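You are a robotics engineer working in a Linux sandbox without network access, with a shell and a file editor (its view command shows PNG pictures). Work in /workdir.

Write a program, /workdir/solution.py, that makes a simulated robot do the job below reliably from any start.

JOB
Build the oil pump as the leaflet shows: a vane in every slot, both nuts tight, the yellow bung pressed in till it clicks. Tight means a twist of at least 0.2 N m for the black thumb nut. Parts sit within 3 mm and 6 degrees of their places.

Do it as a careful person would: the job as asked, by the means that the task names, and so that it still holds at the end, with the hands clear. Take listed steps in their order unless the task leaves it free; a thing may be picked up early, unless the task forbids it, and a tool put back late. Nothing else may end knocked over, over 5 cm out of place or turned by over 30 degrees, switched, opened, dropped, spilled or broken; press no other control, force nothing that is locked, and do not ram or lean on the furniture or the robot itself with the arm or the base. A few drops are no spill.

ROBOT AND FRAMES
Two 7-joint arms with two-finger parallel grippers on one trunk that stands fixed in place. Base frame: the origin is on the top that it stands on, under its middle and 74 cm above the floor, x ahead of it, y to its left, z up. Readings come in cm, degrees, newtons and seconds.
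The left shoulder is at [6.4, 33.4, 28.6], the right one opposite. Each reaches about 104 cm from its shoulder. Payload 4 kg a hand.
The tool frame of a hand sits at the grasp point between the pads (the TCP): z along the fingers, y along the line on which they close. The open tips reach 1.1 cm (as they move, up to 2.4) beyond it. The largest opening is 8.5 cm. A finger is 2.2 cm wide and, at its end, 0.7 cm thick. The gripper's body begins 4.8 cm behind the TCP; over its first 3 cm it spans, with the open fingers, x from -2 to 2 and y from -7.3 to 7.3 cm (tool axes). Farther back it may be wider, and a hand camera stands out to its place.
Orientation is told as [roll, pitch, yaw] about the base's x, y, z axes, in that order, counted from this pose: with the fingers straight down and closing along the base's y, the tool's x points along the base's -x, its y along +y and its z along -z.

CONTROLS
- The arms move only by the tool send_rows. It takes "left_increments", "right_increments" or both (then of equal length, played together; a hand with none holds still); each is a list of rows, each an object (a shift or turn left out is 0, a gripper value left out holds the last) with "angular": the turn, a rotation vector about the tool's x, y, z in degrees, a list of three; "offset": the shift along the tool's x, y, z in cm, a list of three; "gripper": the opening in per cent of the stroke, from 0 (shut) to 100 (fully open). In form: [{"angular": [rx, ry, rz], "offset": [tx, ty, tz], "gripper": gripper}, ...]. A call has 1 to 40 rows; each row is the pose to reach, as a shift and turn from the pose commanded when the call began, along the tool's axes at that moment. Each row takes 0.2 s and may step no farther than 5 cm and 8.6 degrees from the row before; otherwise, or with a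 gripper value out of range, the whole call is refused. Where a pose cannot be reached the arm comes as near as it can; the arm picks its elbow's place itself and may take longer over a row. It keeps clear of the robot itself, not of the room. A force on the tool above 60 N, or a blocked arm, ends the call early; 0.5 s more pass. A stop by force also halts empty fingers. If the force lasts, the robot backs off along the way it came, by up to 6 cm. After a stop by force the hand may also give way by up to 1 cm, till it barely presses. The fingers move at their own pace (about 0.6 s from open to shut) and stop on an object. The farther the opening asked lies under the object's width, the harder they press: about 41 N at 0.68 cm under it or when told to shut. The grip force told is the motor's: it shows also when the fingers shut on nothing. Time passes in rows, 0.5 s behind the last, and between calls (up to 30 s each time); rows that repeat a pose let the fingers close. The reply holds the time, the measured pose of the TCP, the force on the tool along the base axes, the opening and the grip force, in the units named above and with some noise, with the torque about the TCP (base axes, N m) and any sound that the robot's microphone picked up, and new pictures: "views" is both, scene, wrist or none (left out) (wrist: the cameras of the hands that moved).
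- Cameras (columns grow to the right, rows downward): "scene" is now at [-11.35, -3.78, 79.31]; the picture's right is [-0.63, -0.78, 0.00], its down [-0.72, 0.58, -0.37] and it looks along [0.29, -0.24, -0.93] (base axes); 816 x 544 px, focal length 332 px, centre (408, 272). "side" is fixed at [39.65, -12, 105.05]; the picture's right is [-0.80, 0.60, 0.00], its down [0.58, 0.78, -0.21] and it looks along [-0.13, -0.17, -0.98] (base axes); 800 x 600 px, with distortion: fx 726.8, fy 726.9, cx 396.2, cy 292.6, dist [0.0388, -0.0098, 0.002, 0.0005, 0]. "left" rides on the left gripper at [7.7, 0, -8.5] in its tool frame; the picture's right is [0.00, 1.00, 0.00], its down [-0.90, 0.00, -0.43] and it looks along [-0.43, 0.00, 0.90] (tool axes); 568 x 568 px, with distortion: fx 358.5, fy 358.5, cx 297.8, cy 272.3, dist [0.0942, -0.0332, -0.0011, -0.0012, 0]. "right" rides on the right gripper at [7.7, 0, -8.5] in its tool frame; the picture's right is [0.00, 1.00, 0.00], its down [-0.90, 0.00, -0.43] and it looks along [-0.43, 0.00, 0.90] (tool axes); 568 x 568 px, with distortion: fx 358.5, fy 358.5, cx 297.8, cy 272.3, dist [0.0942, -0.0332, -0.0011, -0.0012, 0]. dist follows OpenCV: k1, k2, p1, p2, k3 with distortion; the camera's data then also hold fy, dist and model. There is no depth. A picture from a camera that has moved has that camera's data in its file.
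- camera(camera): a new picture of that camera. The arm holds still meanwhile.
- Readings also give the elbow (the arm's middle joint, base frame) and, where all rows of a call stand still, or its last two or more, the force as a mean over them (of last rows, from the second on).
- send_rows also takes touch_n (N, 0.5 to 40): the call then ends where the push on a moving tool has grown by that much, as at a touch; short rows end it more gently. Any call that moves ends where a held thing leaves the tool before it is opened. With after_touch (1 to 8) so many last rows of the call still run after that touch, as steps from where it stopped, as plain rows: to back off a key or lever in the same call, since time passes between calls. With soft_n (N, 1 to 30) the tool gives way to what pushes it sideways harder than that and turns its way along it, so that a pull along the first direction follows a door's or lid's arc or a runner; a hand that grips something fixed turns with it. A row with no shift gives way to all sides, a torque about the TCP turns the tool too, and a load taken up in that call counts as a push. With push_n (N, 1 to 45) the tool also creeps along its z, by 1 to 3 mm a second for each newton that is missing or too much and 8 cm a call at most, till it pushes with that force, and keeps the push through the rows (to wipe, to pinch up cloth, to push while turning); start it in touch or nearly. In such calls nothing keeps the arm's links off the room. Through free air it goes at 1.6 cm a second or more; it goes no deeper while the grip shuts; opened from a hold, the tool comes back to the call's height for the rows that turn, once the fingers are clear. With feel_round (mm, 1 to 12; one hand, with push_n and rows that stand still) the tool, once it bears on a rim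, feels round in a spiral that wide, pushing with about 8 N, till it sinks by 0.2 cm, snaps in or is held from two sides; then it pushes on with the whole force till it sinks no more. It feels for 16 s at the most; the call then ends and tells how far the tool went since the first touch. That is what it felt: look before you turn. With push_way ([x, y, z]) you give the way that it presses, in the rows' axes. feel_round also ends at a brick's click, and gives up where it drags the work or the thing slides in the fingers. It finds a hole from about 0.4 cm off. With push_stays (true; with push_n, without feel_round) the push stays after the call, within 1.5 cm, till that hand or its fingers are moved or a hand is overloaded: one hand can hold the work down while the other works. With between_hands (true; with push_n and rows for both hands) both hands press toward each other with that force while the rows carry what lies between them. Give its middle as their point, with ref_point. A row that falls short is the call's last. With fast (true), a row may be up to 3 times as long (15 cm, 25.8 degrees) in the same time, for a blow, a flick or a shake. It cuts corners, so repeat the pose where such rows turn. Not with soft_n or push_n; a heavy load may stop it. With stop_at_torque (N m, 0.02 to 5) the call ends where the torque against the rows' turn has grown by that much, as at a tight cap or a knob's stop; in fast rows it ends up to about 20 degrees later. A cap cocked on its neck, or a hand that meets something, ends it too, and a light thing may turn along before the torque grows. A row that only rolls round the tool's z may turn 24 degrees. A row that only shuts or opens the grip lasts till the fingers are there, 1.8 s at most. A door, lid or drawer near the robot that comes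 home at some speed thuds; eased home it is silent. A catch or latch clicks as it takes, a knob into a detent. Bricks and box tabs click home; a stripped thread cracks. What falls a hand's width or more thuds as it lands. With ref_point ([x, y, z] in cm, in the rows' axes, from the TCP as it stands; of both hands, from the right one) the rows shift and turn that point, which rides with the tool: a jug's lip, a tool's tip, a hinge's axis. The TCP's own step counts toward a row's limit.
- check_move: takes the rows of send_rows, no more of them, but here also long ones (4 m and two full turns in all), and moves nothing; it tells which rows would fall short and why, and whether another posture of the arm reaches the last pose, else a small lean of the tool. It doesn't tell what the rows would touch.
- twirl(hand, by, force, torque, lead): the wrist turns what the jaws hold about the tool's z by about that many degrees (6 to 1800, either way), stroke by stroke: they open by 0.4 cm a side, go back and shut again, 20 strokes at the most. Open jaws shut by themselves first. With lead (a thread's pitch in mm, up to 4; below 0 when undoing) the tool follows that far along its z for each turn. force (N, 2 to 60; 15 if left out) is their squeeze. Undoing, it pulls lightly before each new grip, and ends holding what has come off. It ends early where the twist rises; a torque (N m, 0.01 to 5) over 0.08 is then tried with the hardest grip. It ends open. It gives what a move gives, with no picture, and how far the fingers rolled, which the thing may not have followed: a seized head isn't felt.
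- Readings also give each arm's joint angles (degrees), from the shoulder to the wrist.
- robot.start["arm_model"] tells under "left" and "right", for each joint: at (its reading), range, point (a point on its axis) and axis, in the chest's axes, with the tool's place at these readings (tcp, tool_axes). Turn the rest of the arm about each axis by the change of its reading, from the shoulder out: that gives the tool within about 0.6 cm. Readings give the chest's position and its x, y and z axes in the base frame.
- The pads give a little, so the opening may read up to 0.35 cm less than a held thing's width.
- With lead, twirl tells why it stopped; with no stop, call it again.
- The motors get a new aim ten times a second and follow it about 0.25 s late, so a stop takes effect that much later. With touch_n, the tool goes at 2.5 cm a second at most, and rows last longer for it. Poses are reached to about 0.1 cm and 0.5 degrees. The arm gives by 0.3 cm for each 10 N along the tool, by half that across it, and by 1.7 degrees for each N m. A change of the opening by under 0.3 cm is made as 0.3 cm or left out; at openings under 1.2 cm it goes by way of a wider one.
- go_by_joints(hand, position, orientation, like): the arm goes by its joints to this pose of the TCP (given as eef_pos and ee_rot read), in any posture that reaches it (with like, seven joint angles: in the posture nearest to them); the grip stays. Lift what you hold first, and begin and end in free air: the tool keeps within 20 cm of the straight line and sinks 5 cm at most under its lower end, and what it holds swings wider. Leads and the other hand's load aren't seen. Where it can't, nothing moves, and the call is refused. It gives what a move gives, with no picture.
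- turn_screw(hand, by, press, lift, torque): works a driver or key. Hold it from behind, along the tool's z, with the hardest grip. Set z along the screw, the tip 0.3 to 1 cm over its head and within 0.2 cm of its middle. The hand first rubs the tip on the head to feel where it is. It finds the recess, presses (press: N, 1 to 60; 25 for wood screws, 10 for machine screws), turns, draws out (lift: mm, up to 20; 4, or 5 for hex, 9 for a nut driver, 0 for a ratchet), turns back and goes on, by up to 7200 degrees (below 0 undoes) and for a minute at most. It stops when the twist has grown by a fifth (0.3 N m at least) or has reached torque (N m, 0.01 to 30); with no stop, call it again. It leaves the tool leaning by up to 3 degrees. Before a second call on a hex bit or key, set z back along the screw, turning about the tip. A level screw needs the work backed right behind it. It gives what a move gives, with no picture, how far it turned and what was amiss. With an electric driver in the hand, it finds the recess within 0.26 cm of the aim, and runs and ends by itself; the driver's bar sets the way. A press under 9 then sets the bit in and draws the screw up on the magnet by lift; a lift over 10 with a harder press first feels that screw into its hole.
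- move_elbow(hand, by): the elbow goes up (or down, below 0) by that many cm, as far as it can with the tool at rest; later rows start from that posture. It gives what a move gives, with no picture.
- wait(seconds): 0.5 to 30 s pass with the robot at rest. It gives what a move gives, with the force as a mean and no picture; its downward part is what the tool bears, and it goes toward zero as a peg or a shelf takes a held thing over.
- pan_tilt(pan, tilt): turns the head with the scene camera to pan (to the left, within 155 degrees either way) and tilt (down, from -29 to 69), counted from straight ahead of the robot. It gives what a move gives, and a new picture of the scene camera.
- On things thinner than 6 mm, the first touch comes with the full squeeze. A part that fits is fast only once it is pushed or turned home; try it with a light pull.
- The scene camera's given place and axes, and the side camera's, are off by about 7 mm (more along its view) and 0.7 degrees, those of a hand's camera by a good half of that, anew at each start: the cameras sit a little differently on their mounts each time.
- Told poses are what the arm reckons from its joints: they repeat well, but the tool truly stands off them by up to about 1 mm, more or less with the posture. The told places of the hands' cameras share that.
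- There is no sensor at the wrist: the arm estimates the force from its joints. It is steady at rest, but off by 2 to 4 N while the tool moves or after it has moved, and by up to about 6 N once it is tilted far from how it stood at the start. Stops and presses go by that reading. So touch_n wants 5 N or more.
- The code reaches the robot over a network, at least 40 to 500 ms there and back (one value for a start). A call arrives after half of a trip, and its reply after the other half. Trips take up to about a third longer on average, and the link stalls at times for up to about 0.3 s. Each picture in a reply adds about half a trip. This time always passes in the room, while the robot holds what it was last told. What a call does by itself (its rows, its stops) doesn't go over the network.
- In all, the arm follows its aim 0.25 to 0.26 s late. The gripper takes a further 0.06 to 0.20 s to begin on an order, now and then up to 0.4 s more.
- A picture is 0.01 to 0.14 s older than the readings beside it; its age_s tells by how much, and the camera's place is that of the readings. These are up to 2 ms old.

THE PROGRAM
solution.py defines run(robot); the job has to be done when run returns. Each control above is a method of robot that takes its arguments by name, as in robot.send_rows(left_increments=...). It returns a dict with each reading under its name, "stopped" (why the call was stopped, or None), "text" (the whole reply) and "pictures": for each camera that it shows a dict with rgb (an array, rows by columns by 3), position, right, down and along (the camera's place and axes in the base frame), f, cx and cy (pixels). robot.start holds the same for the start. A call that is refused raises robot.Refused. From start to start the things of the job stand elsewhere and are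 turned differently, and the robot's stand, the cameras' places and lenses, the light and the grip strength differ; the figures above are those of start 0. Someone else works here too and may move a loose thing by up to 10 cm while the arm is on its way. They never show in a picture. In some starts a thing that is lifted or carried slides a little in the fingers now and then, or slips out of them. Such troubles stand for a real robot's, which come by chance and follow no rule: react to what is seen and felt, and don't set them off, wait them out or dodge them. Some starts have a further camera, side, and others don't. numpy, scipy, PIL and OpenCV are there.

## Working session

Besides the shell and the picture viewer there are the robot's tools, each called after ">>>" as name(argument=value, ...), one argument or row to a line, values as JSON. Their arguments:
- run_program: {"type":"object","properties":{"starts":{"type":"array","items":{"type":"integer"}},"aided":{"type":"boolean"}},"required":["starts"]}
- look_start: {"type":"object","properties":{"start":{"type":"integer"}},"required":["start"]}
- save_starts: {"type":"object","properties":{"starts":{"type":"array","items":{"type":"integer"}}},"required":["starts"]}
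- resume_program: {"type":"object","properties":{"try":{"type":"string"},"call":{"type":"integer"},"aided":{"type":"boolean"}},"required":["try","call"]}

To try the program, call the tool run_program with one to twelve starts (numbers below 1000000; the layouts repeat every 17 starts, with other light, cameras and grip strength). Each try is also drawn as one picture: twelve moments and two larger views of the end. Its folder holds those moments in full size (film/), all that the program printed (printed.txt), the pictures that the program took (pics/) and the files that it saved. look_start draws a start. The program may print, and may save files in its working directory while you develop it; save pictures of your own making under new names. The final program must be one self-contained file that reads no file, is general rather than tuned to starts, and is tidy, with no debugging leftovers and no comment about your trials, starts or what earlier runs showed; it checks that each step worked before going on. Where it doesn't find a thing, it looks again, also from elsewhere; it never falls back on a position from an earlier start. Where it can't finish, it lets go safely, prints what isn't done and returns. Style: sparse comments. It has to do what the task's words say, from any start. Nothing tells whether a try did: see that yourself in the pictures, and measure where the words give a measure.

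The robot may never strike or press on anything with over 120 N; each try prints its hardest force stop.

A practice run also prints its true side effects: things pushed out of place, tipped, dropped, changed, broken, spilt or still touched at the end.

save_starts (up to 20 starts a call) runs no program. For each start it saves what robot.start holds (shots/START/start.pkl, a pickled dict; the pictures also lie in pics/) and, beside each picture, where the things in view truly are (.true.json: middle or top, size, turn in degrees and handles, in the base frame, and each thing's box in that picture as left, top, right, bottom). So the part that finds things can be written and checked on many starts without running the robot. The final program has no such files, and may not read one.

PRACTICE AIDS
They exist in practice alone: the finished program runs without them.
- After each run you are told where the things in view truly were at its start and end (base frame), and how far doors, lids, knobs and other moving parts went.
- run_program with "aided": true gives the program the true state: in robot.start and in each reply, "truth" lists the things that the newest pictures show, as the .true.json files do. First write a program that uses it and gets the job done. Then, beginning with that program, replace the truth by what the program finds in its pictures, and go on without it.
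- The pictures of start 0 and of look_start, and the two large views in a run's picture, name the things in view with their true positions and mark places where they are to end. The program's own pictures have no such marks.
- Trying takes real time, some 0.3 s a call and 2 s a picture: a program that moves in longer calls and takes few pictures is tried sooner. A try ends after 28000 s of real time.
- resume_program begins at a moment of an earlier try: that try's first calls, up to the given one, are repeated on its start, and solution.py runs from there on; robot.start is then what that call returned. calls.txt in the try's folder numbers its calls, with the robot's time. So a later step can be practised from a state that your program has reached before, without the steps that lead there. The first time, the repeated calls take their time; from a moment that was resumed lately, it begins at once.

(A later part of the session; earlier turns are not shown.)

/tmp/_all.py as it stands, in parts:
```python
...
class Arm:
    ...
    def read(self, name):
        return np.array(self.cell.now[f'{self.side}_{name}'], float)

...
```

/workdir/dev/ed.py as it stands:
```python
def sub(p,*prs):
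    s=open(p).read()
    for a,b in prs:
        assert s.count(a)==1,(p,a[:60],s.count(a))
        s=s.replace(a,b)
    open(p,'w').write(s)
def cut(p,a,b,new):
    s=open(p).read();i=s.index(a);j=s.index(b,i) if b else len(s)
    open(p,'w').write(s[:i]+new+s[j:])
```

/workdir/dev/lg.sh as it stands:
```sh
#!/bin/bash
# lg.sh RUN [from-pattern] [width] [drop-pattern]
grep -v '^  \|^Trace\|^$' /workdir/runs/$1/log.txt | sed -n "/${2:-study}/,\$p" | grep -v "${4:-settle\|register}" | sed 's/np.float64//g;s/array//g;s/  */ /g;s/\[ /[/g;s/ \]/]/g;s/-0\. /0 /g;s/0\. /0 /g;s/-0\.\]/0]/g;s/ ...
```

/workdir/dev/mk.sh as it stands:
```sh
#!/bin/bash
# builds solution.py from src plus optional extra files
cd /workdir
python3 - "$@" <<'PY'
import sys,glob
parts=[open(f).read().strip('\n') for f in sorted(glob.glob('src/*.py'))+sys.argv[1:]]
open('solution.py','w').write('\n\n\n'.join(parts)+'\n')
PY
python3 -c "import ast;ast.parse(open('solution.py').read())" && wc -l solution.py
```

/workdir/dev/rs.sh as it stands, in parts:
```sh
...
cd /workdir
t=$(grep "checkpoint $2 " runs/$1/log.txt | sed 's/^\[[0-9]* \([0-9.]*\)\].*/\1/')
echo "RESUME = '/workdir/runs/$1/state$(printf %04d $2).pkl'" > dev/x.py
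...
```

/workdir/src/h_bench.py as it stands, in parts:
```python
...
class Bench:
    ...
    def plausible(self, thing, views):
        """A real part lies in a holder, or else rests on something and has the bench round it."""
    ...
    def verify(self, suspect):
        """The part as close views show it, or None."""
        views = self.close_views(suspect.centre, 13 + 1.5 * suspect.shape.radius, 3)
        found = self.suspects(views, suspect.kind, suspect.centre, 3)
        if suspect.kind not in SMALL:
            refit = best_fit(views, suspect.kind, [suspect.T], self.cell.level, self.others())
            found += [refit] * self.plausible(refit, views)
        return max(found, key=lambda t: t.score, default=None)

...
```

>>> run_program(
  starts=[0,16,1,6,3,7],
  aided=true,
)

```text
start 0: the program ran to its end; ended at 124 s after 47 calls; force stops 0; side effects: none; picture: runs/023_start0/film.png
truly, at the start (base frame, cm): port plate middle [20.0, -62.5, 2.2], turned 90.0 degrees; port plate middle [11.0, -62.5, 2.2], turned 90.0 degrees; pump rotor middle [9.7, -47.2, 1.2], turned -123.0 degrees; cam ring middle [27.0, -44.1, 1.2], turned -123.0 degrees; pump vane middle [18.5, -15.2, 1.8], turned -180.0 degrees; pump vane middle [18.5, -11.0, 1.8], turned -180.0 degrees; pump vane middle [18.5, -6.8, 1.8], turned -180.0 degrees; pump vane middle [11.0, -15.2, 1.8], turned -180.0 degrees; pump vane middle [11.0, -11.0, 1.8], turned -180.0 degrees; pump vane middle [11.0, -6.8, 1.8], turned -180.0 degrees; pump cover middle [27.4, -23.8, 0.9], turned -55.0 degrees; black thumb nut middle [15.6, -23.2, 0.8], turned -143.0 degrees; black thumb nut middle [30.3, -34.8, 0.8], turned -137.0 degrees; priming bung middle [-4.9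, -6.4, 1.0], turned -148.0 degrees
truly, at the end (base frame, cm): port plate middle [20.0, -62.5, 2.2], turned 87.0 degrees; port plate middle [15.5, -57.1, 0.9], turned 80.0 degrees; pump rotor middle [9.7, -47.2, 1.2], turned -123.0 degrees; cam ring middle [27.0, -44.1, 1.2], turned -123.0 degrees; pump vane middle [18.5, -15.2, 1.8], turned -180.0 degrees; pump vane middle [18.5, -11.0, 1.8], turned -180.0 degrees; pump vane middle [18.5, -6.8, 1.8], turned -180.0 degrees; pump vane middle [11.0, -15.2, 1.8], turned -180.0 degrees; pump vane middle [11.0, -11.0, 1.8], turned -180.0 degrees; pump vane middle [11.0, -6.8, 1.8], turned -180.0 degrees; pump cover middle [27.4, -23.8, 0.9], turned -55.0 degrees; black thumb nut middle [15.6, -23.2, 0.8], turned -143.0 degrees; black thumb nut middle [30.3, -34.8, 0.8], turned -137.0 degrees; priming bung middle [-4.9, -6.4, 1.0], turned -148.0 degrees; pump leaflet middle [-13.0, -35.2, 13.3], turned 94.0 degrees; spares box right side middle [30.9, 33.3, 0.2], turned to 0.0 degrees (shut 90.0, open 0.0)
truly, parts that move: spares box right side turns from 90 (shut) to 0 (open) degrees: 0 at the start, 0 to 0 on the way, 0 at the end; spares box right front ear turns from 90 (shut) to 0 (open) degrees: -0 at the start, -0 to -0 on the way, -0 at the end; spares box inner wall turns from 90 (shut) to 0 (open) degrees: 0 at the start, 0 to 0 on the way, 0 at the end
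EXC TypeError: can't multiply sequence by non-int of type 'numpy.bool'

start 16: the program ran to its end; ended at 172 s after 61 calls; force stops 0; side effects: none; picture: runs/023_start16/film.png
truly, at the start (base frame, cm): port plate middle [20.0, -62.5, 2.2], turned 90.0 degrees; port plate middle [11.0, -62.5, 2.2], turned 90.0 degrees; pump rotor middle [25.7, -27.9, 1.2], turned -8.0 degrees; cam ring middle [22.7, -48.0, 1.2], turned -62.0 degrees; pump vane middle [18.5, -15.2, 1.8], turned -180.0 degrees; pump vane middle [18.5, -11.0, 1.8], turned -180.0 degrees; pump vane middle [18.5, -6.8, 1.8], turned -180.0 degrees; pump vane middle [11.0, -15.2, 1.8], turned -180.0 degrees; pump vane middle [11.0, -11.0, 1.8], turned -180.0 degrees; pump vane middle [11.0, -6.8, 1.8], turned -180.0 degrees; pump cover middle [5.3, -16.6, 0.9], turned 98.0 degrees; black thumb nut middle [10.0, -25.6, 0.8], turned 63.0 degrees; black thumb nut middle [24.1, -4.1, 0.8], turned -158.0 degrees; priming bung middle [27.4, -14.0, 1.0], turned -64.0 degrees
truly, at the end (base frame, cm): port plate middle [16.5, -36.0, 3.1], turned 90.0 degrees; port plate middle [11.0, -62.5, 2.2], turned 90.0 degrees; pump rotor middle [30.0, -24.9, 1.2], turned -5.0 degrees; cam ring middle [22.7, -48.0, 1.2], turned -62.0 degrees; pump vane middle [18.5, -15.2, 1.8], turned -180.0 degrees; pump vane middle [18.5, -11.0, 1.8], turned -180.0 degrees; pump vane middle [18.5, -6.8, 1.8], turned -180.0 degrees; pump vane middle [11.0, -15.2, 1.8], turned -180.0 degrees; pump vane middle [11.0, -11.0, 1.8], turned -180.0 degrees; pump vane middle [11.0, -6.8, 1.8], turned -180.0 degrees; pump cover middle [5.3, -16.6, 0.9], turned 98.0 degrees; black thumb nut middle [10.0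, -25.6, 0.8], turned 63.0 degrees; black thumb nut middle [24.1, -4.1, 0.8], turned -158.0 degrees; priming bung middle [27.4, -14.0, 1.0], turned -64.0 degrees; spares box right side middle [30.9, 33.3, 0.2], turned to 0.0 degrees (shut 90.0, open 0.0); spares box right front ear middle [30.9, 23.2, 0.2], turned to -0.0 degrees (shut 90.0, open 0.0)
truly, parts that move: spares box right side turns from 90 (shut) to 0 (open) degrees: 0 at the start, 0 to 0 on the way, 0 at the end; spares box right front ear turns from 90 (shut) to 0 (open) degrees: -0 at the start, -0 to -0 on the way, -0 at the end; spares box inner wall turns from 90 (shut) to 0 (open) degrees: 0 at the start, 0 to 0 on the way, 0 at the end
EXC TypeError: can't multiply sequence by non-int of type 'numpy.bool'

start 1: the program ran to its end; ended at 123 s after 49 calls; force stops 0; side effects: none; picture: runs/023_start1/film.png
truly, at the start (base frame, cm): port plate middle [20.0, -72.5, 2.2], turned 90.0 degrees; port plate middle [11.0, -72.5, 2.2], turned 90.0 degrees; pump rotor middle [31.6, -69.3, 1.2], turned 157.0 degrees; cam ring middle [25.7, -58.5, 1.2], turned -54.0 degrees; pump vane middle [18.5, -25.2, 1.8], turned -180.0 degrees; pump vane middle [18.5, -21.0, 1.8], turned -180.0 degrees; pump vane middle [18.5, -16.8, 1.8], turned -180.0 degrees; pump vane middle [11.0, -25.2, 1.8], turned -180.0 degrees; pump vane middle [11.0, -21.0, 1.8], turned -180.0 degrees; pump vane middle [11.0, -16.8, 1.8], turned -180.0 degrees; pump cover middle [8.6, -45.1, 0.9], turned -57.0 degrees; black thumb nut middle [22.5, -31.6, 0.8], turned -63.0 degrees; black thumb nut middle [36.7, -51.2, 0.8], turned 13.0 degrees; priming bung middle [35.6, -38.4, 1.0], turned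 -159.0 degrees; pump leaflet middle [-11.8, -43.6, 13.3], turned 94.0 degrees
truly, at the end (base frame, cm): port plate middle [18.3, -70.2, 1.8], turned 70.0 degrees; port plate middle [11.0, -72.5, 2.2], turned 90.0 degrees; pump rotor middle [31.6, -69.3, 1.2], turned 157.0 degrees; cam ring middle [25.7, -58.5, 1.2], turned -54.0 degrees; pump vane middle [18.5, -25.2, 1.8], turned -180.0 degrees; pump vane middle [18.5, -21.0, 1.8], turned -180.0 degrees; pump vane middle [18.5, -16.8, 1.8], turned -180.0 degrees; pump vane middle [11.0, -25.2, 1.8], turned -180.0 degrees; pump vane middle [11.0, -21.0, 1.8], turned -180.0 degrees; pump vane middle [11.0, -16.8, 1.8], turned -180.0 degrees; pump cover middle [8.6, -45.1, 0.9], turned -57.0 degrees; black thumb nut middle [22.5, -31.6, 0.8], turned -63.0 degrees; black thumb nut middle [36.7, -51.2, 0.8], turned 13.0 degrees; priming bung middle [35.6, -38.4, 1.0], turned -159.0 degrees; pump leaflet middle [-11.8, -43.6, 13.3], turned 94.0 degrees; spares box right back ear middle [30.9, 33.2, 0.2], turned to 0.0 degrees (shut 90.0, open 0.0)
truly, parts that move: spares box right back ear turns from 90 (shut) to 0 (open) degrees: 0 at the start, 0 to 0 on the way, 0 at the end; spares box right side turns from 90 (shut) to 0 (open) degrees: 0 at the start, 0 to 0 on the way, 0 at the end; spares box inner wall turns from 90 (shut) to 0 (open) degrees: 0 at the start, 0 to 0 on the way, 0 at the end; spares box wall top turns from 90 (shut) to 0 (open) degrees: -0 at the start, -0 to -0 on the way, -0 at the end; spares box left front ear turns from 90 (shut) to 0 (open) degrees: -0 at the start, -0 to -0 on the way, -0 at the end
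EXC TypeError: can't multiply sequence by non-int of type 'numpy.bool'

start 6: the program ran to its end; ended at 131 s after 51 calls; force stops 0; side effects: none; picture: runs/023_start6/film.png
truly, at the start (base frame, cm): port plate middle [15.0, 77.5, 2.2], turned -90.0 degrees; port plate middle [24.0, 77.5, 2.2], turned -90.0 degrees; pump rotor middle [1.8, 68.9, 1.2], turned -143.0 degrees; cam ring middle [27.7, 54.2, 1.2], turned 167.0 degrees; pump vane middle [16.5, 30.2, 1.8], turned 0.0 degrees; pump vane middle [16.5, 26.0, 1.8], turned 0.0 degrees; pump vane middle [16.5, 21.8, 1.8], turned 0.0 degrees; pump vane middle [24.0, 30.2, 1.8], turned 0.0 degrees; pump vane middle [24.0, 26.0, 1.8], turned 0.0 degrees; pump vane middle [24.0, 21.8, 1.8], turned 0.0 degrees; pump cover middle [9.1, 43.1, 0.9], turned 4.0 degrees; black thumb nut middle [5.7, 53.7, 0.8], turned 25.0 degrees; black thumb nut middle [23.3, 38.8, 0.8], turned 92.0 degrees; priming bung middle [32.9, 21.1, 1.0], turned 144.0 degrees; pen pot middle [52.0, 13.0, 4.9], turned -90.0 degrees; spares box left front ear middle [23.9, -8.2, 0.2], turned to -0.0 degrees (shut 90.0, open 0.0)
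truly, at the end (base frame, cm): port plate middle [11.9, 74.5, 1.0], turned -64.0 degrees; port plate middle [24.0, 77.5, 2.2], turned -90.0 degrees; pump rotor middle [1.8, 68.9, 1.2], turned -143.0 degrees; cam ring middle [27.7, 54.2, 1.2], turned 167.0 degrees; pump vane middle [16.5, 30.2, 1.8], turned 0.0 degrees; pump vane middle [16.5, 26.0, 1.8], turned 0.0 degrees; pump vane middle [16.5, 21.8, 1.8], turned 0.0 degrees; pump vane middle [24.0, 30.2, 1.8], turned 0.0 degrees; pump vane middle [24.0, 26.0, 1.8], turned 0.0 degrees; pump vane middle [24.0, 21.8, 1.8], turned 0.0 degrees; pump cover middle [9.1, 43.1, 0.9], turned 4.0 degrees; black thumb nut middle [5.7, 53.7, 0.8], turned 25.0 degrees; black thumb nut middle [23.3, 38.8, 0.8], turned 92.0 degrees; priming bung middle [32.9, 21.1, 1.0], turned 144.0 degrees; box leaflet middle [44.9, -25.0, 13.3], turned -90.0 degrees; spares box left back ear middle [23.9, -28.2, 0.2], turned to 0.0 degrees (shut 90.0, open 0.0)
truly, parts that move: spares box left front ear turns from 90 (shut) to 0 (open) degrees: -0 at the start, -0 to -0 on the way, -0 at the end; spares box left back ear turns from 90 (shut) to 0 (open) degrees: 0 at the start, 0 to 0 on the way, 0 at the end; spares box inner wall turns from 90 (shut) to 0 (open) degrees: 0 at the start, 0 to 0 on the way, 0 at the end
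EXC TypeError: can't multiply sequence by non-int of type 'numpy.bool'

start 3: the program ran to its end; ended at 192 s after 78 calls; force stops 0; side effects: none; picture: runs/023_start3/film.png
truly, at the start (base frame, cm): port plate middle [15.0, 77.5, 2.2], turned -90.0 degrees; port plate middle [24.0, 77.5, 2.2], turned -90.0 degrees; pump rotor middle [6.9, 44.1, 1.2], turned 118.0 degrees; cam ring middle [3.8, 69.3, 1.2], turned 104.0 degrees; pump vane middle [16.5, 30.2, 1.8], turned 0.0 degrees; pump vane middle [16.5, 26.0, 1.8], turned 0.0 degrees; pump vane middle [16.5, 21.8, 1.8], turned 0.0 degrees; pump vane middle [24.0, 30.2, 1.8], turned 0.0 degrees; pump vane middle [24.0, 26.0, 1.8], turned 0.0 degrees; pump vane middle [24.0, 21.8, 1.8], turned 0.0 degrees; pump cover middle [19.7, 13.3, 0.9], turned 77.0 degrees; black thumb nut middle [16.7, 63.5, 0.8], turned -114.0 degrees; black thumb nut middle [33.3, 29.9, 0.8], turned 135.0 degrees; priming bung middle [13.4, 27.1, 1.0], turned -116.0 degrees; pen pot middle [52.0, 13.0, 4.9], turned -90.0 degrees; pump leaflet middle [40.7, 60.6, 13.3], turned -96.0 degrees
truly, at the end (base frame, cm): port plate middle [15.0, 77.5, 2.2], turned -90.0 degrees; port plate middle [18.5, 51.0, 3.1], turned 90.0 degrees; pump rotor middle [8.8, 44.9, 1.2], turned 121.0 degrees; cam ring middle [3.8, 69.3, 1.2], turned 104.0 degrees; pump vane middle [16.5, 30.2, 1.8], turned 0.0 degrees; pump vane middle [16.5, 26.0, 1.8], turned 0.0 degrees; pump vane middle [16.5, 21.8, 1.8], turned 0.0 degrees; pump vane middle [24.0, 30.2, 1.8], turned 0.0 degrees; pump vane middle [24.0, 26.0, 1.8], turned 0.0 degrees; pump vane middle [24.0, 21.8, 1.8], turned 0.0 degrees; pump cover middle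 [19.7, 13.3, 0.9], turned 77.0 degrees; black thumb nut middle [16.7, 63.5, 0.8], turned -114.0 degrees; black thumb nut middle [33.3, 29.9, 0.8], turned 135.0 degrees; priming bung middle [13.4, 27.1, 1.0], turned -116.0 degrees; pump leaflet middle [40.7, 60.6, 13.3], turned -96.0 degrees; box leaflet middle [44.9, -25.0, 13.3], turned -90.0 degrees
truly, parts that move: spares box left side turns from 90 (shut) to 0 (open) degrees: 0 at the start, 0 to 0 on the way, 0 at the end; spares box inner wall turns from 90 (shut) to 0 (open) degrees: 0 at the start, 0 to 0 on the way, 0 at the end
EXC TypeError: can't multiply sequence by non-int of type 'numpy.bool'

start 7: the program ran to its end; ended at 297 s after 120 calls; force stops 0; side effects: none; picture: runs/023_start7/film.png
truly, at the start (base frame, cm): port plate middle [20.0, -72.5, 2.2], turned 90.0 degrees; port plate middle [11.0, -72.5, 2.2], turned 90.0 degrees; pump rotor middle [8.4, -51.4, 1.2], turned 148.0 degrees; cam ring middle [28.2, -46.7, 1.2], turned -39.0 degrees; pump vane middle [18.5, -25.2, 1.8], turned -180.0 degrees; pump vane middle [18.5, -21.0, 1.8], turned -180.0 degrees; pump vane middle [18.5, -16.8, 1.8], turned -180.0 degrees; pump vane middle [11.0, -25.2, 1.8], turned -180.0 degrees; pump vane middle [11.0, -21.0, 1.8], turned -180.0 degrees; pump vane middle [11.0, -16.8, 1.8], turned -180.0 degrees; pump cover middle [18.3, -60.9, 0.9], turned -117.0 degrees; black thumb nut middle [36.5, -58.8, 0.8], turned 137.0 degrees; black thumb nut middle [22.9, -34.5, 0.8], turned 128.0 degrees; priming bung middle [24.4, -15.7, 1.0], turned -71.0 degrees; spares box right front ear middle [30.9, 13.2, 0.2], turned to -0.0 degrees (shut 90.0, open 0.0)
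truly, at the end (base frame, cm): port plate middle [16.5, -46.0, 3.1], turned -90.0 degrees; port plate middle [11.1, -72.5, 2.2], turned 74.0 degrees; pump rotor middle [16.5, -46.0, 4.6], turned 150.0 degrees; cam ring middle [24.6, -47.4, 1.2], turned -54.0 degrees; pump vane middle [18.5, -25.2, 1.8], turned -180.0 degrees; pump vane middle [18.5, -21.0, 1.8], turned -180.0 degrees; pump vane middle [18.5, -16.8, 1.8], turned -180.0 degrees; pump vane middle [11.0, -25.2, 1.8], turned -180.0 degrees; pump vane middle [11.0, -21.0, 1.8], turned -180.0 degrees; pump vane middle [11.0, -16.8, 1.8], turned -180.0 degrees; pump cover middle [18.3, -60.9, 0.9], turned -117.0 degrees; black thumb nut middle [36.5, -58.8, 0.8], turned 137.0 degrees; black thumb nut middle [22.9, -34.5, 0.8], turned 128.0 degrees; priming bung middle [24.4, -15.7, 1.0], turned -71.0 degrees; pump leaflet middle [-10.6, -48.3, 13.3], turned 92.0 degrees; spares box right back ear middle [30.9, 33.2, 0.2], turned to 0.0 degrees (shut 90.0, open 0.0)
truly, parts that move: spares box right front ear turns from 90 (shut) to 0 (open) degrees: -0 at the start, -0 to -0 on the way, -0 at the end; spares box right back ear turns from 90 (shut) to 0 (open) degrees: 0 at the start, 0 to 0 on the way, 0 at the end; spares box right side turns from 90 (shut) to 0 (open) degrees: 0 at the start, 0 to 0 on the way, 0 at the end; spares box inner wall turns from 90 (shut) to 0 (open) degrees: 0 at the start, 0 to 0 on the way, 0 at the end; spares box wall top turns from 90 (shut) to 0 (open) degrees: -0 at the start, -0 to -0 on the way, -0 at the end; spares box left front ear turns from 90 (shut) to 0 (open) degrees: -0 at the start, -0 to -0 on the way, -0 at the end
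EXC TypeError: can't multiply sequence by non-int of type 'numpy.bool'
```

```bash
cd /workdir && python3 - <<'EOF'
exec(open('dev/ed.py').read())
sub('src/h_bench.py',("""            found += [refit] * self.plausible(refit, views)
""","""            if self.plausible(refit, views):
                found.append(refit)
"""))
EOF
dev/lg.sh 023_start7 study 200 | head -40; for s in 0 1 6; do grep suspects runs/023_start$s/log.txt | sed 's/np.float64//g;s/array//g;s/  */ /g' | cut -c1-250; done
```

```text
26 study [16.53 -45.99 .05] 90.08 [0.36 -.08 -.13 -.07 -.11 .15] [20.63 -45.98 1.8]
26 == checkpoint 26 plate
26 plan plate final cost 3.3 lean 25 drop .67 open 6.80 cpu 0
29 confirm 11 plate True .89 [-.2 .07 -.03 -.02 -.01 -.44]
34 held plate 5.36 31.8 [0.03 0 -.03 0 -.22 .]
36 CHAOS plate [10.63 -72.63 6.58]
36 !! add Lost the plate chaos
36 ** recover the plate chaos
43 suspects [12, 13, 14] [11. -73.] [(([11.1, -72.5, 2.2]), 0, (0.75)), (([11.1, -72.5, 2.3]), 0, (0.39))] cpu 1 [([11.1, -72.5, 2.2], 0)]
50 suspects [15, 16, 17] [11. -72.] [(([11.1, -72.4, 2.2]), 0, (0.74)), (([11.1, -72.4, 2.3]), 0, (0.29))] cpu 1 [([11.1, -72.5, 2.2], 0)]
50 found plate [11.09 -72.44 2.25] 0 .75 TRUE [0.01 -.06 -.05] tilt 0 vs 0 yaw -0
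50 == checkpoint 50 plate
50 plan plate final cost 3.1 lean 25 drop .67 open 6.80 cpu 0
52 confirm 18 plate True .82 [-.23 .1 .01 .04 0 -.14]
57 held plate 5.36 32.2 [0 0 -.02 0 -.04 .]
64 hold 19 .86 [0.06 0 0 -.04 .21 .01] TRUE [0.05 -.02 -.1] tilt 0 vs 0 yaw 0
66 lower -.04 [2.8 -.3 -5.1]
70 sight 20 plate True .96 [0 -.01 .02 .01 -.04 -.08] z 2.82
70 == checkpoint 70 rotor
70 plan rotor final cost 2.5 lean 20 drop .00 open 5.40 cpu 1
74 confirm 21 rotor True .72 [-.12 .04 .04 .01 .01 -.54]
79 held rotor 4.0 31.9 [0.01 0 .03 0 .21 .]
88 hold 22 .6 [0.07 .01 -.02 .07 .09 -.25] TRUE [0 -.07 -.1] tilt 0 vs 0 yaw -30
90 lower .05 [4. -.5 -2.4]
94 sight 23 rotor True .79 [-.01 -.02 -.05 .16 .06 -.13] z 3.35
94 == checkpoint 94 ring
94 plan ring final cost 1.9 lean 25 drop .00 open 6.80 cpu 0
98 confirm 24 ring True .88 [-.14 -.11 0 -.03 -.04 -.4]
103 held ring 5.36 31.8 [0.02 0 -.01 0 -.15 .]
105 CHAOS ring [25.48 -45.73 8.52]
105 !! add Lost the ring chaos
105 ** recover the ring chaos
113 suspects [25, 26, 27] [25. -46.] [(([24.6, -47.4, 1.2]), 0, (0.75))] cpu 1 [([24.6, -47.4, 1.2], 0)]
120 suspects [28, 29, 30] [25. -47.] [(([24.6, -47.4, 1.2]), 0, (0.68))] cpu 1 [([24.6, -47.4, 1.2], 0)]
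120 Traceback (most recent call last):
TypeError: can't multiply sequence by non-int of type 'numpy.bool'
120 end cpu 20 fitted 2
[40 100] suspects [12, 13, 14] [ 17. -55.] [(([ 15.6, -57.1, 1. ]), 7, (0.74)), (([ 15.6, -57.1, 1. ]), 7, (0.74)), (([ 15.6, -57.1, 1. ]), 7, (0.74))] cpu 11 [([15.5, -57.1, 0.9], 7)]
[47 123] suspects [15, 16, 17] [ 16. -57.] [(([ 15.7, -57.1, 1. ]), 7, (0.71)), (([ 15.7, -57.1, 1. ]), 7, (0.71)), (([ 15.7, -57.1, 1. ]), 7, (0.71))] cpu 11 [([15.5, -57.1, 0.9], 7)]
[42 98] suspects [12, 13, 14] [ 19. -71.] [(([ 18.2, -70.1, 1.9]), 22, (0.72)), (([ 18.2, -70.1, 1.9]), 21, (0.71)), (([ 18.2, -70.1, 1.9]), 21, (0.71))] cpu 9 [([18.3, -70.2, 1.8], 22)]
[49 123] suspects [15, 16, 17] [ 18. -70.] [(([ 18.2, -70.1, 1.9]), 20, (0.45)), (([ 18.2, -70.1, 1.9]), 23, (0.4)), (([ 18.1, -70.1, 2. ]), 20, (0.37))] cpu 10 [([18.3, -70.2, 1.8], 22)]
[44 107] suspects [12, 13, 14] [14. 74.] [(([12. , 74.4, 1.1]), 16, (0.77)), (([12. , 74.4, 1.1]), 16, (0.77)), (([12. , 74.4, 1.1]), 16, (0.77))] cpu 10 [([11.9, 74.5, 1.0], 16)]
[51 130] suspects [15, 16, 17] [12. 74.] [(([12. , 74.4, 1.1]), 16, (0.75)), (([12. , 74.4, 1.1]), 16, (0.75)), (([12. , 74.4, 1.1]), 16, (0.75))] cpu 9 [([11.9, 74.5, 1.0], 16)]
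```

```bash
cd /workdir && cat src/f_spot.py
```

```text
SMALL = ('vane', 'nut', 'bung')


def likeness(view, kind, wood):
    """A picture that is 1 where the colour suits a small part and -1 elsewhere, but 0 on the hand."""
    image = view.layers[0]
    r, g, b = np.moveaxis(image, -1, 0)
    if kind == 'bung':
        suits = (g - b > 0.33 * (r + 10)) & (g > 0.74 * r) & (g - b > 2.2 * (r - g))
    else:
        warmer = warmth(image) - warmth(wood)
        bench = abs(warmer) < 0.04
        light = image.sum(2) / (np.median(image.sum(2)[bench]) if bench.any() else wood.sum())
        suits = (warmer > -0.33) & ((light < 0.48) | (warmer < -0.085) & (light < 1.15))
    return (2 * suits.astype(np.float32) - 1) * view.mask(view.hand())


def lookup(picture, uv):
    u, v = np.clip(uv.round().astype(int), 0, np.array(picture.shape[::-1]) - 1).T
    return picture[v, u]


def blobs(views, pictures, points, others):
    """The middles and sizes of those clusters in a grid of points which have the colour wherever they are seen."""
    grid, points = points.shape[:-1], points.reshape(-1, 3)
    index = np.flatnonzero(np.isfinite(points[:, 2]))
    for exact in (False, True):
        tally = np.zeros(len(index))
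        for view, picture in zip(views, pictures):
            uv = view.project(points[index])
            seen, suits = view.sees(points[index], others if exact else ()), lookup(picture, uv)
            against = seen & (suits < 0) & (exact or lookup(view.mask(others), uv) > 0)
            index, tally = index[~against], (tally + (seen & (suits > 0)))[~against]
        index = index[tally >= 2]
    found = np.zeros(len(points), bool)
    found[index] = True
    labels, count = ndimage.label(found.reshape(grid), np.ones((3, 3, 3)))
    labels = labels.ravel()[index]
    return [(points[index[labels == n]].mean(0), size) for n, size in enumerate(np.bincount(labels)) if n and size > 5]


def attitudes(kind):
    """Ways in which a small part may be turned; those in which it rests on level ground come first."""
    if kind == 'vane':
        rests = [np.eye(3), about(0, 90), about(1, 90)]
        leans = [about(axis, a) @ R for axis, R in ((0, rests[0]), (1, rests[0]), (1, rests[1] @ rests[2]))
                 for a in (-68, -45, -22, 22, 45, 68)]
        return [about(2, yaw) @ R for R in rests + leans for yaw in range(0, 180, 15)]
    return [np.eye(3), about(0, 180)] + [about(2, yaw) @ about(0, a) for a in (90, 22, 45, 68, 112, 135, 158)
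                                         for yaw in range(0, 360, 20)]


def cover_blob(views, pictures, kind, middle, level, others, count=7):
    """The poses near a place in which a small part's silhouette covers most of its colour."""
    cell, half, shape = 0.08, 40, SHAPES[kind]
    j, i = pairs(*[np.arange(-half, half + 1) * cell] * 2)
    offsets = np.column_stack(pairs(*[np.arange(-0.96, 1, 0.12)] * 3))
    patches = []
    for view, picture in zip(views, pictures):
        ray = unit(middle - view.T[:3, 3])
        axes = np.array([unit(np.cross(view.T[:3, 1], ray)), unit(np.cross(ray, np.cross(view.T[:3, 1], ray)))])
        points = middle + np.c_[i, j] @ axes
        patch = lookup(picture, view.project(points)) * view.sees(points - 0.3 * ray, others)
        spots = (offsets @ axes.T / cell + half).round().astype(int)
        patches.append((patch.reshape(2 * half + 1, -1).astype(np.float32), axes, spots))
    found = []
    for R in attitudes(kind):
        score = np.zeros(len(offsets))
        for patch, axes, spots in patches:
            kernel = np.zeros((41, 41), np.float32)
            for solid in shape.solids:
                outline = (solid.corners - shape.centre) @ R.T @ axes.T / cell + 20
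                cv2.fillConvexPoly(kernel, cv2.convexHull((outline * 16).astype(np.int32)), 1, shift=4)
            score += cv2.filter2D(patch, -1, kernel, borderType=cv2.BORDER_CONSTANT)[spots[:, 1], spots[:, 0]]
        above = middle[2] + offsets[:, 2] + ((shape.corners - shape.centre) @ R[2]).min() - level
        score = np.where(above > -0.1, score * (1.1 if abs(R[2]).max() > 0.99 else 1), -np.inf)
        found.append((score.max(), pose(middle + offsets[score.argmax()] - R @ shape.centre, R)))
    return [T for score, T in sorted(found, key=lambda pair: -pair[0])[:count] if score > 0]


def support(thing, level, others):
    """How far a thing is from the bench or the nearest other thing."""
    return min([thing.bottom - level] + [thing.clearance(t, 1) for t in others if t.kind not in ('leaflet', 'pot', 'posts')])


def coincides(thing, others):
    return any(t.distance(thing.centre[None]) < -0.1 or t.kind == thing.kind and gap(t.T, thing.T)[0] < 0.7 for t in others)


def settled(thing, level, others):
    """The pose in which a part lies flat on what is under it, or None if it is far from that."""
    R = thing.T[:3, :3]
    up = R[:, abs(R[2]).argmax()] * np.sign(R[2, abs(R[2]).argmax()])
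    if thing.kind in PERIOD and abs(R[2, 2]) < 0.7:
        up = unit(UP - R[:, 2] * R[2, 2])
    if up[2] < np.cos(np.radians(25 if thing.kind in SMALL else 4)):
        return None
    R = turn(np.degrees(np.cross(up, UP))) @ R
    calm = Thing(thing.kind, pose(thing.centre - R @ thing.shape.centre, R))
    floors = [level] + [t.T[2, 3] + solid.high[2] for t in others if calm.clearance(t) < 0.5 for solid in t.shape.solids]
    drop = min(calm.bottom - np.array(floors), key=abs)
    return shifted(calm.T, -drop * UP) if abs(drop) < 0.45 else calm.T


def rimmed(trace, picture):
    """How much of a thing's outline has its colour inside and another outside, and how much of it is seen."""
    thing, view = trace.thing, trace.view
    trace.update()
    to_eye = apply(inv(thing.T), view.T[:3, 3]) - trace.edges[:, :3]
    rim = ((trace.edges[:, 6:9] * to_eye).sum(1) > 0) != ((trace.edges[:, 9:12] * to_eye).sum(1) > 0)
    uv, normal, share = trace.uv[rim], trace.normal[rim], trace.share[rim]
    scale = view.focal[0] / np.linalg.norm(thing.centre - view.T[:3, 3])
    out = normal * np.sign(((uv - view.project(thing.centre)) * normal).sum(1))[:, None] * scale
    found = [share @ ((lookup(picture, uv + shift - 0.15 * out) > 0) * (1 - lookup(picture, uv + shift + 0.22 * out)) / 2)
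             for shift in np.column_stack(pairs(*[np.arange(-2, 3) * 0.05 * scale] * 2))]
    return max(found), share.sum()


def appraise(views, thing, others, pictures):
    """How well a thing suits the edges and colours of the views, each of which may be a little off."""
    traces, rims = [], [(0, 4)]
    for view, picture in itertools.zip_longest(views, pictures):
        copy = Thing(thing.kind, thing.T)
        refine(traces_of([view], copy, others), {copy: (0.08, 0.08, 0.08, 0.3, 0.3, 0.3)}, (3, 1.5))
        for trace in traces_of([view], copy, others):
            traces.append(trace)
            rims += [rimmed(trace, picture)] if pictures else []
    found, seen = np.sum(rims, axis=0)
    if pictures:
        return np.sqrt(agreement(traces)) * found / seen
    return agreement(traces) * tinted(thing.kind, colour(views, thing, others))


def best_fit(views, kind, poses, level, others, pictures=()):
    """The part that best suits the views when it is fitted from each of these poses, or None."""
    found = []
    for T in poses:
        thing = Thing(kind, T)
        reaches, play = ((4, 2.5), 0.3) if kind in SMALL else ((10, 6, 4, 2.5), 1)
        refine(traces_of(views, thing, others), {thing: (play, play, play, 12, 12, 12)}, reaches)
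        calm = Thing(kind, settled(thing, level, others))
        thing.score = appraise(views, thing, others, pictures)
        found.append((thing.score, thing))
        if calm.T is not None:
            refine(traces_of(views, calm, others), {calm: (0.3, 0.3, 0.01, 0.05, 0.05, 8)}, (4, 2.5))
            calm.score = appraise(views, calm, others, pictures)
            found.append((calm.score + 0.07 * (abs(support(calm, level, others)) < 0.1), calm))
    return max(found, key=lambda pair: pair[0])[1] if found else None


def small_parts(views, kind, centre, reach, body, wood, others, nests):
    """Small parts near a place, however they lie and on whatever."""
    alike = [t for t in others if t.kind in (('unions', 'bung') if kind == 'bung' else ('nut', 'vane'))]
    pictures = [np.minimum(likeness(view, kind, wood), view.mask(alike)) for view in views]
    across, level = np.arange(-reach, reach, 0.3), body.T[2, 3]
    points = np.stack(np.meshgrid(across + centre[0], across + centre[1], np.arange(0.25, 10.5, 0.3)), -1)
    beside = (abs(apply(inv(body.T), points.reshape(-1, 3))[:, :2]) > (7, 4.2)).any(1).reshape(points.shape[:-1])
    points[..., 2] = np.where(beside & (points[..., 2] > 3.7), np.nan, points[..., 2] + level)
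    spread = [cv2.dilate(picture, np.ones((3, 3), np.uint8)) for picture in pictures]
    usual = 1.5 * np.prod(SHAPES[kind].high - SHAPES[kind].low) / 0.3 ** 3
    middles = [m for m, size in sorted(blobs(views, spread, points, others), key=lambda b: abs(np.log(b[1] / usual)))
               if all(t.distance(m[None]) > 0.4 for t in others if t.kind == 'leaflet')]
    starts = [cover_blob(views, pictures, kind, middle, level, others) for middle in middles[:8]] + [[T] for T in nests]
    return [best_fit(views, kind, poses, level, others, pictures) for poses in starts]


def leaning_parts(views, kind, centre, reach, level, others):
    """Big parts that lie aslant or on top of other things."""
    points, directions, lengths, height = outline(kind, np.eye(4))
    radius, starts, found = np.linalg.norm(points, axis=1).max(), [], []
    tilts = [np.eye(3)] + [about(2, a) @ about(0, t) @ about(2, -a) for t in (13, 27) for a in range(0, 360, 45)]
    for view in views:
        eye, plane = view.T[:3, 3], level + height + 1.3
        chart = Chart([view], centre, reach + radius, plane, cell=0.25)
        for _, x, y, yaw in chart.peaks(points, directions, lengths, np.arange(0, PERIOD.get(kind, 180), 5), 5, 2):
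            ray = np.array([x, y, plane]) - eye
            for z, R in itertools.product(level + height + np.arange(0, 7.1, 0.7), tilts):
                thing = Thing(kind, pose(eye + ray * (z - eye[2]) / ray[2], R @ about(2, yaw)) @ pose(-height * UP))
                if abs(support(thing, level, others)) < 0.45 and not coincides(thing, others):
                    traces = traces_of(views, thing, others)
                    for trace in traces:
                        trace.match(5)
                    starts.append((sum(t.weight.sum() for t in traces) / (sum(t.share.sum() for t in traces) + 9), thing.T))
    for _, T in sorted(starts, key=lambda start: -start[0])[:40]:
        found.append(best_fit(views, kind, [T], level, others))
    return found
```

```bash
cd /workdir && dev/mk.sh dev/tail.py dev/chaos.py
```

```text
2644 solution.py
```

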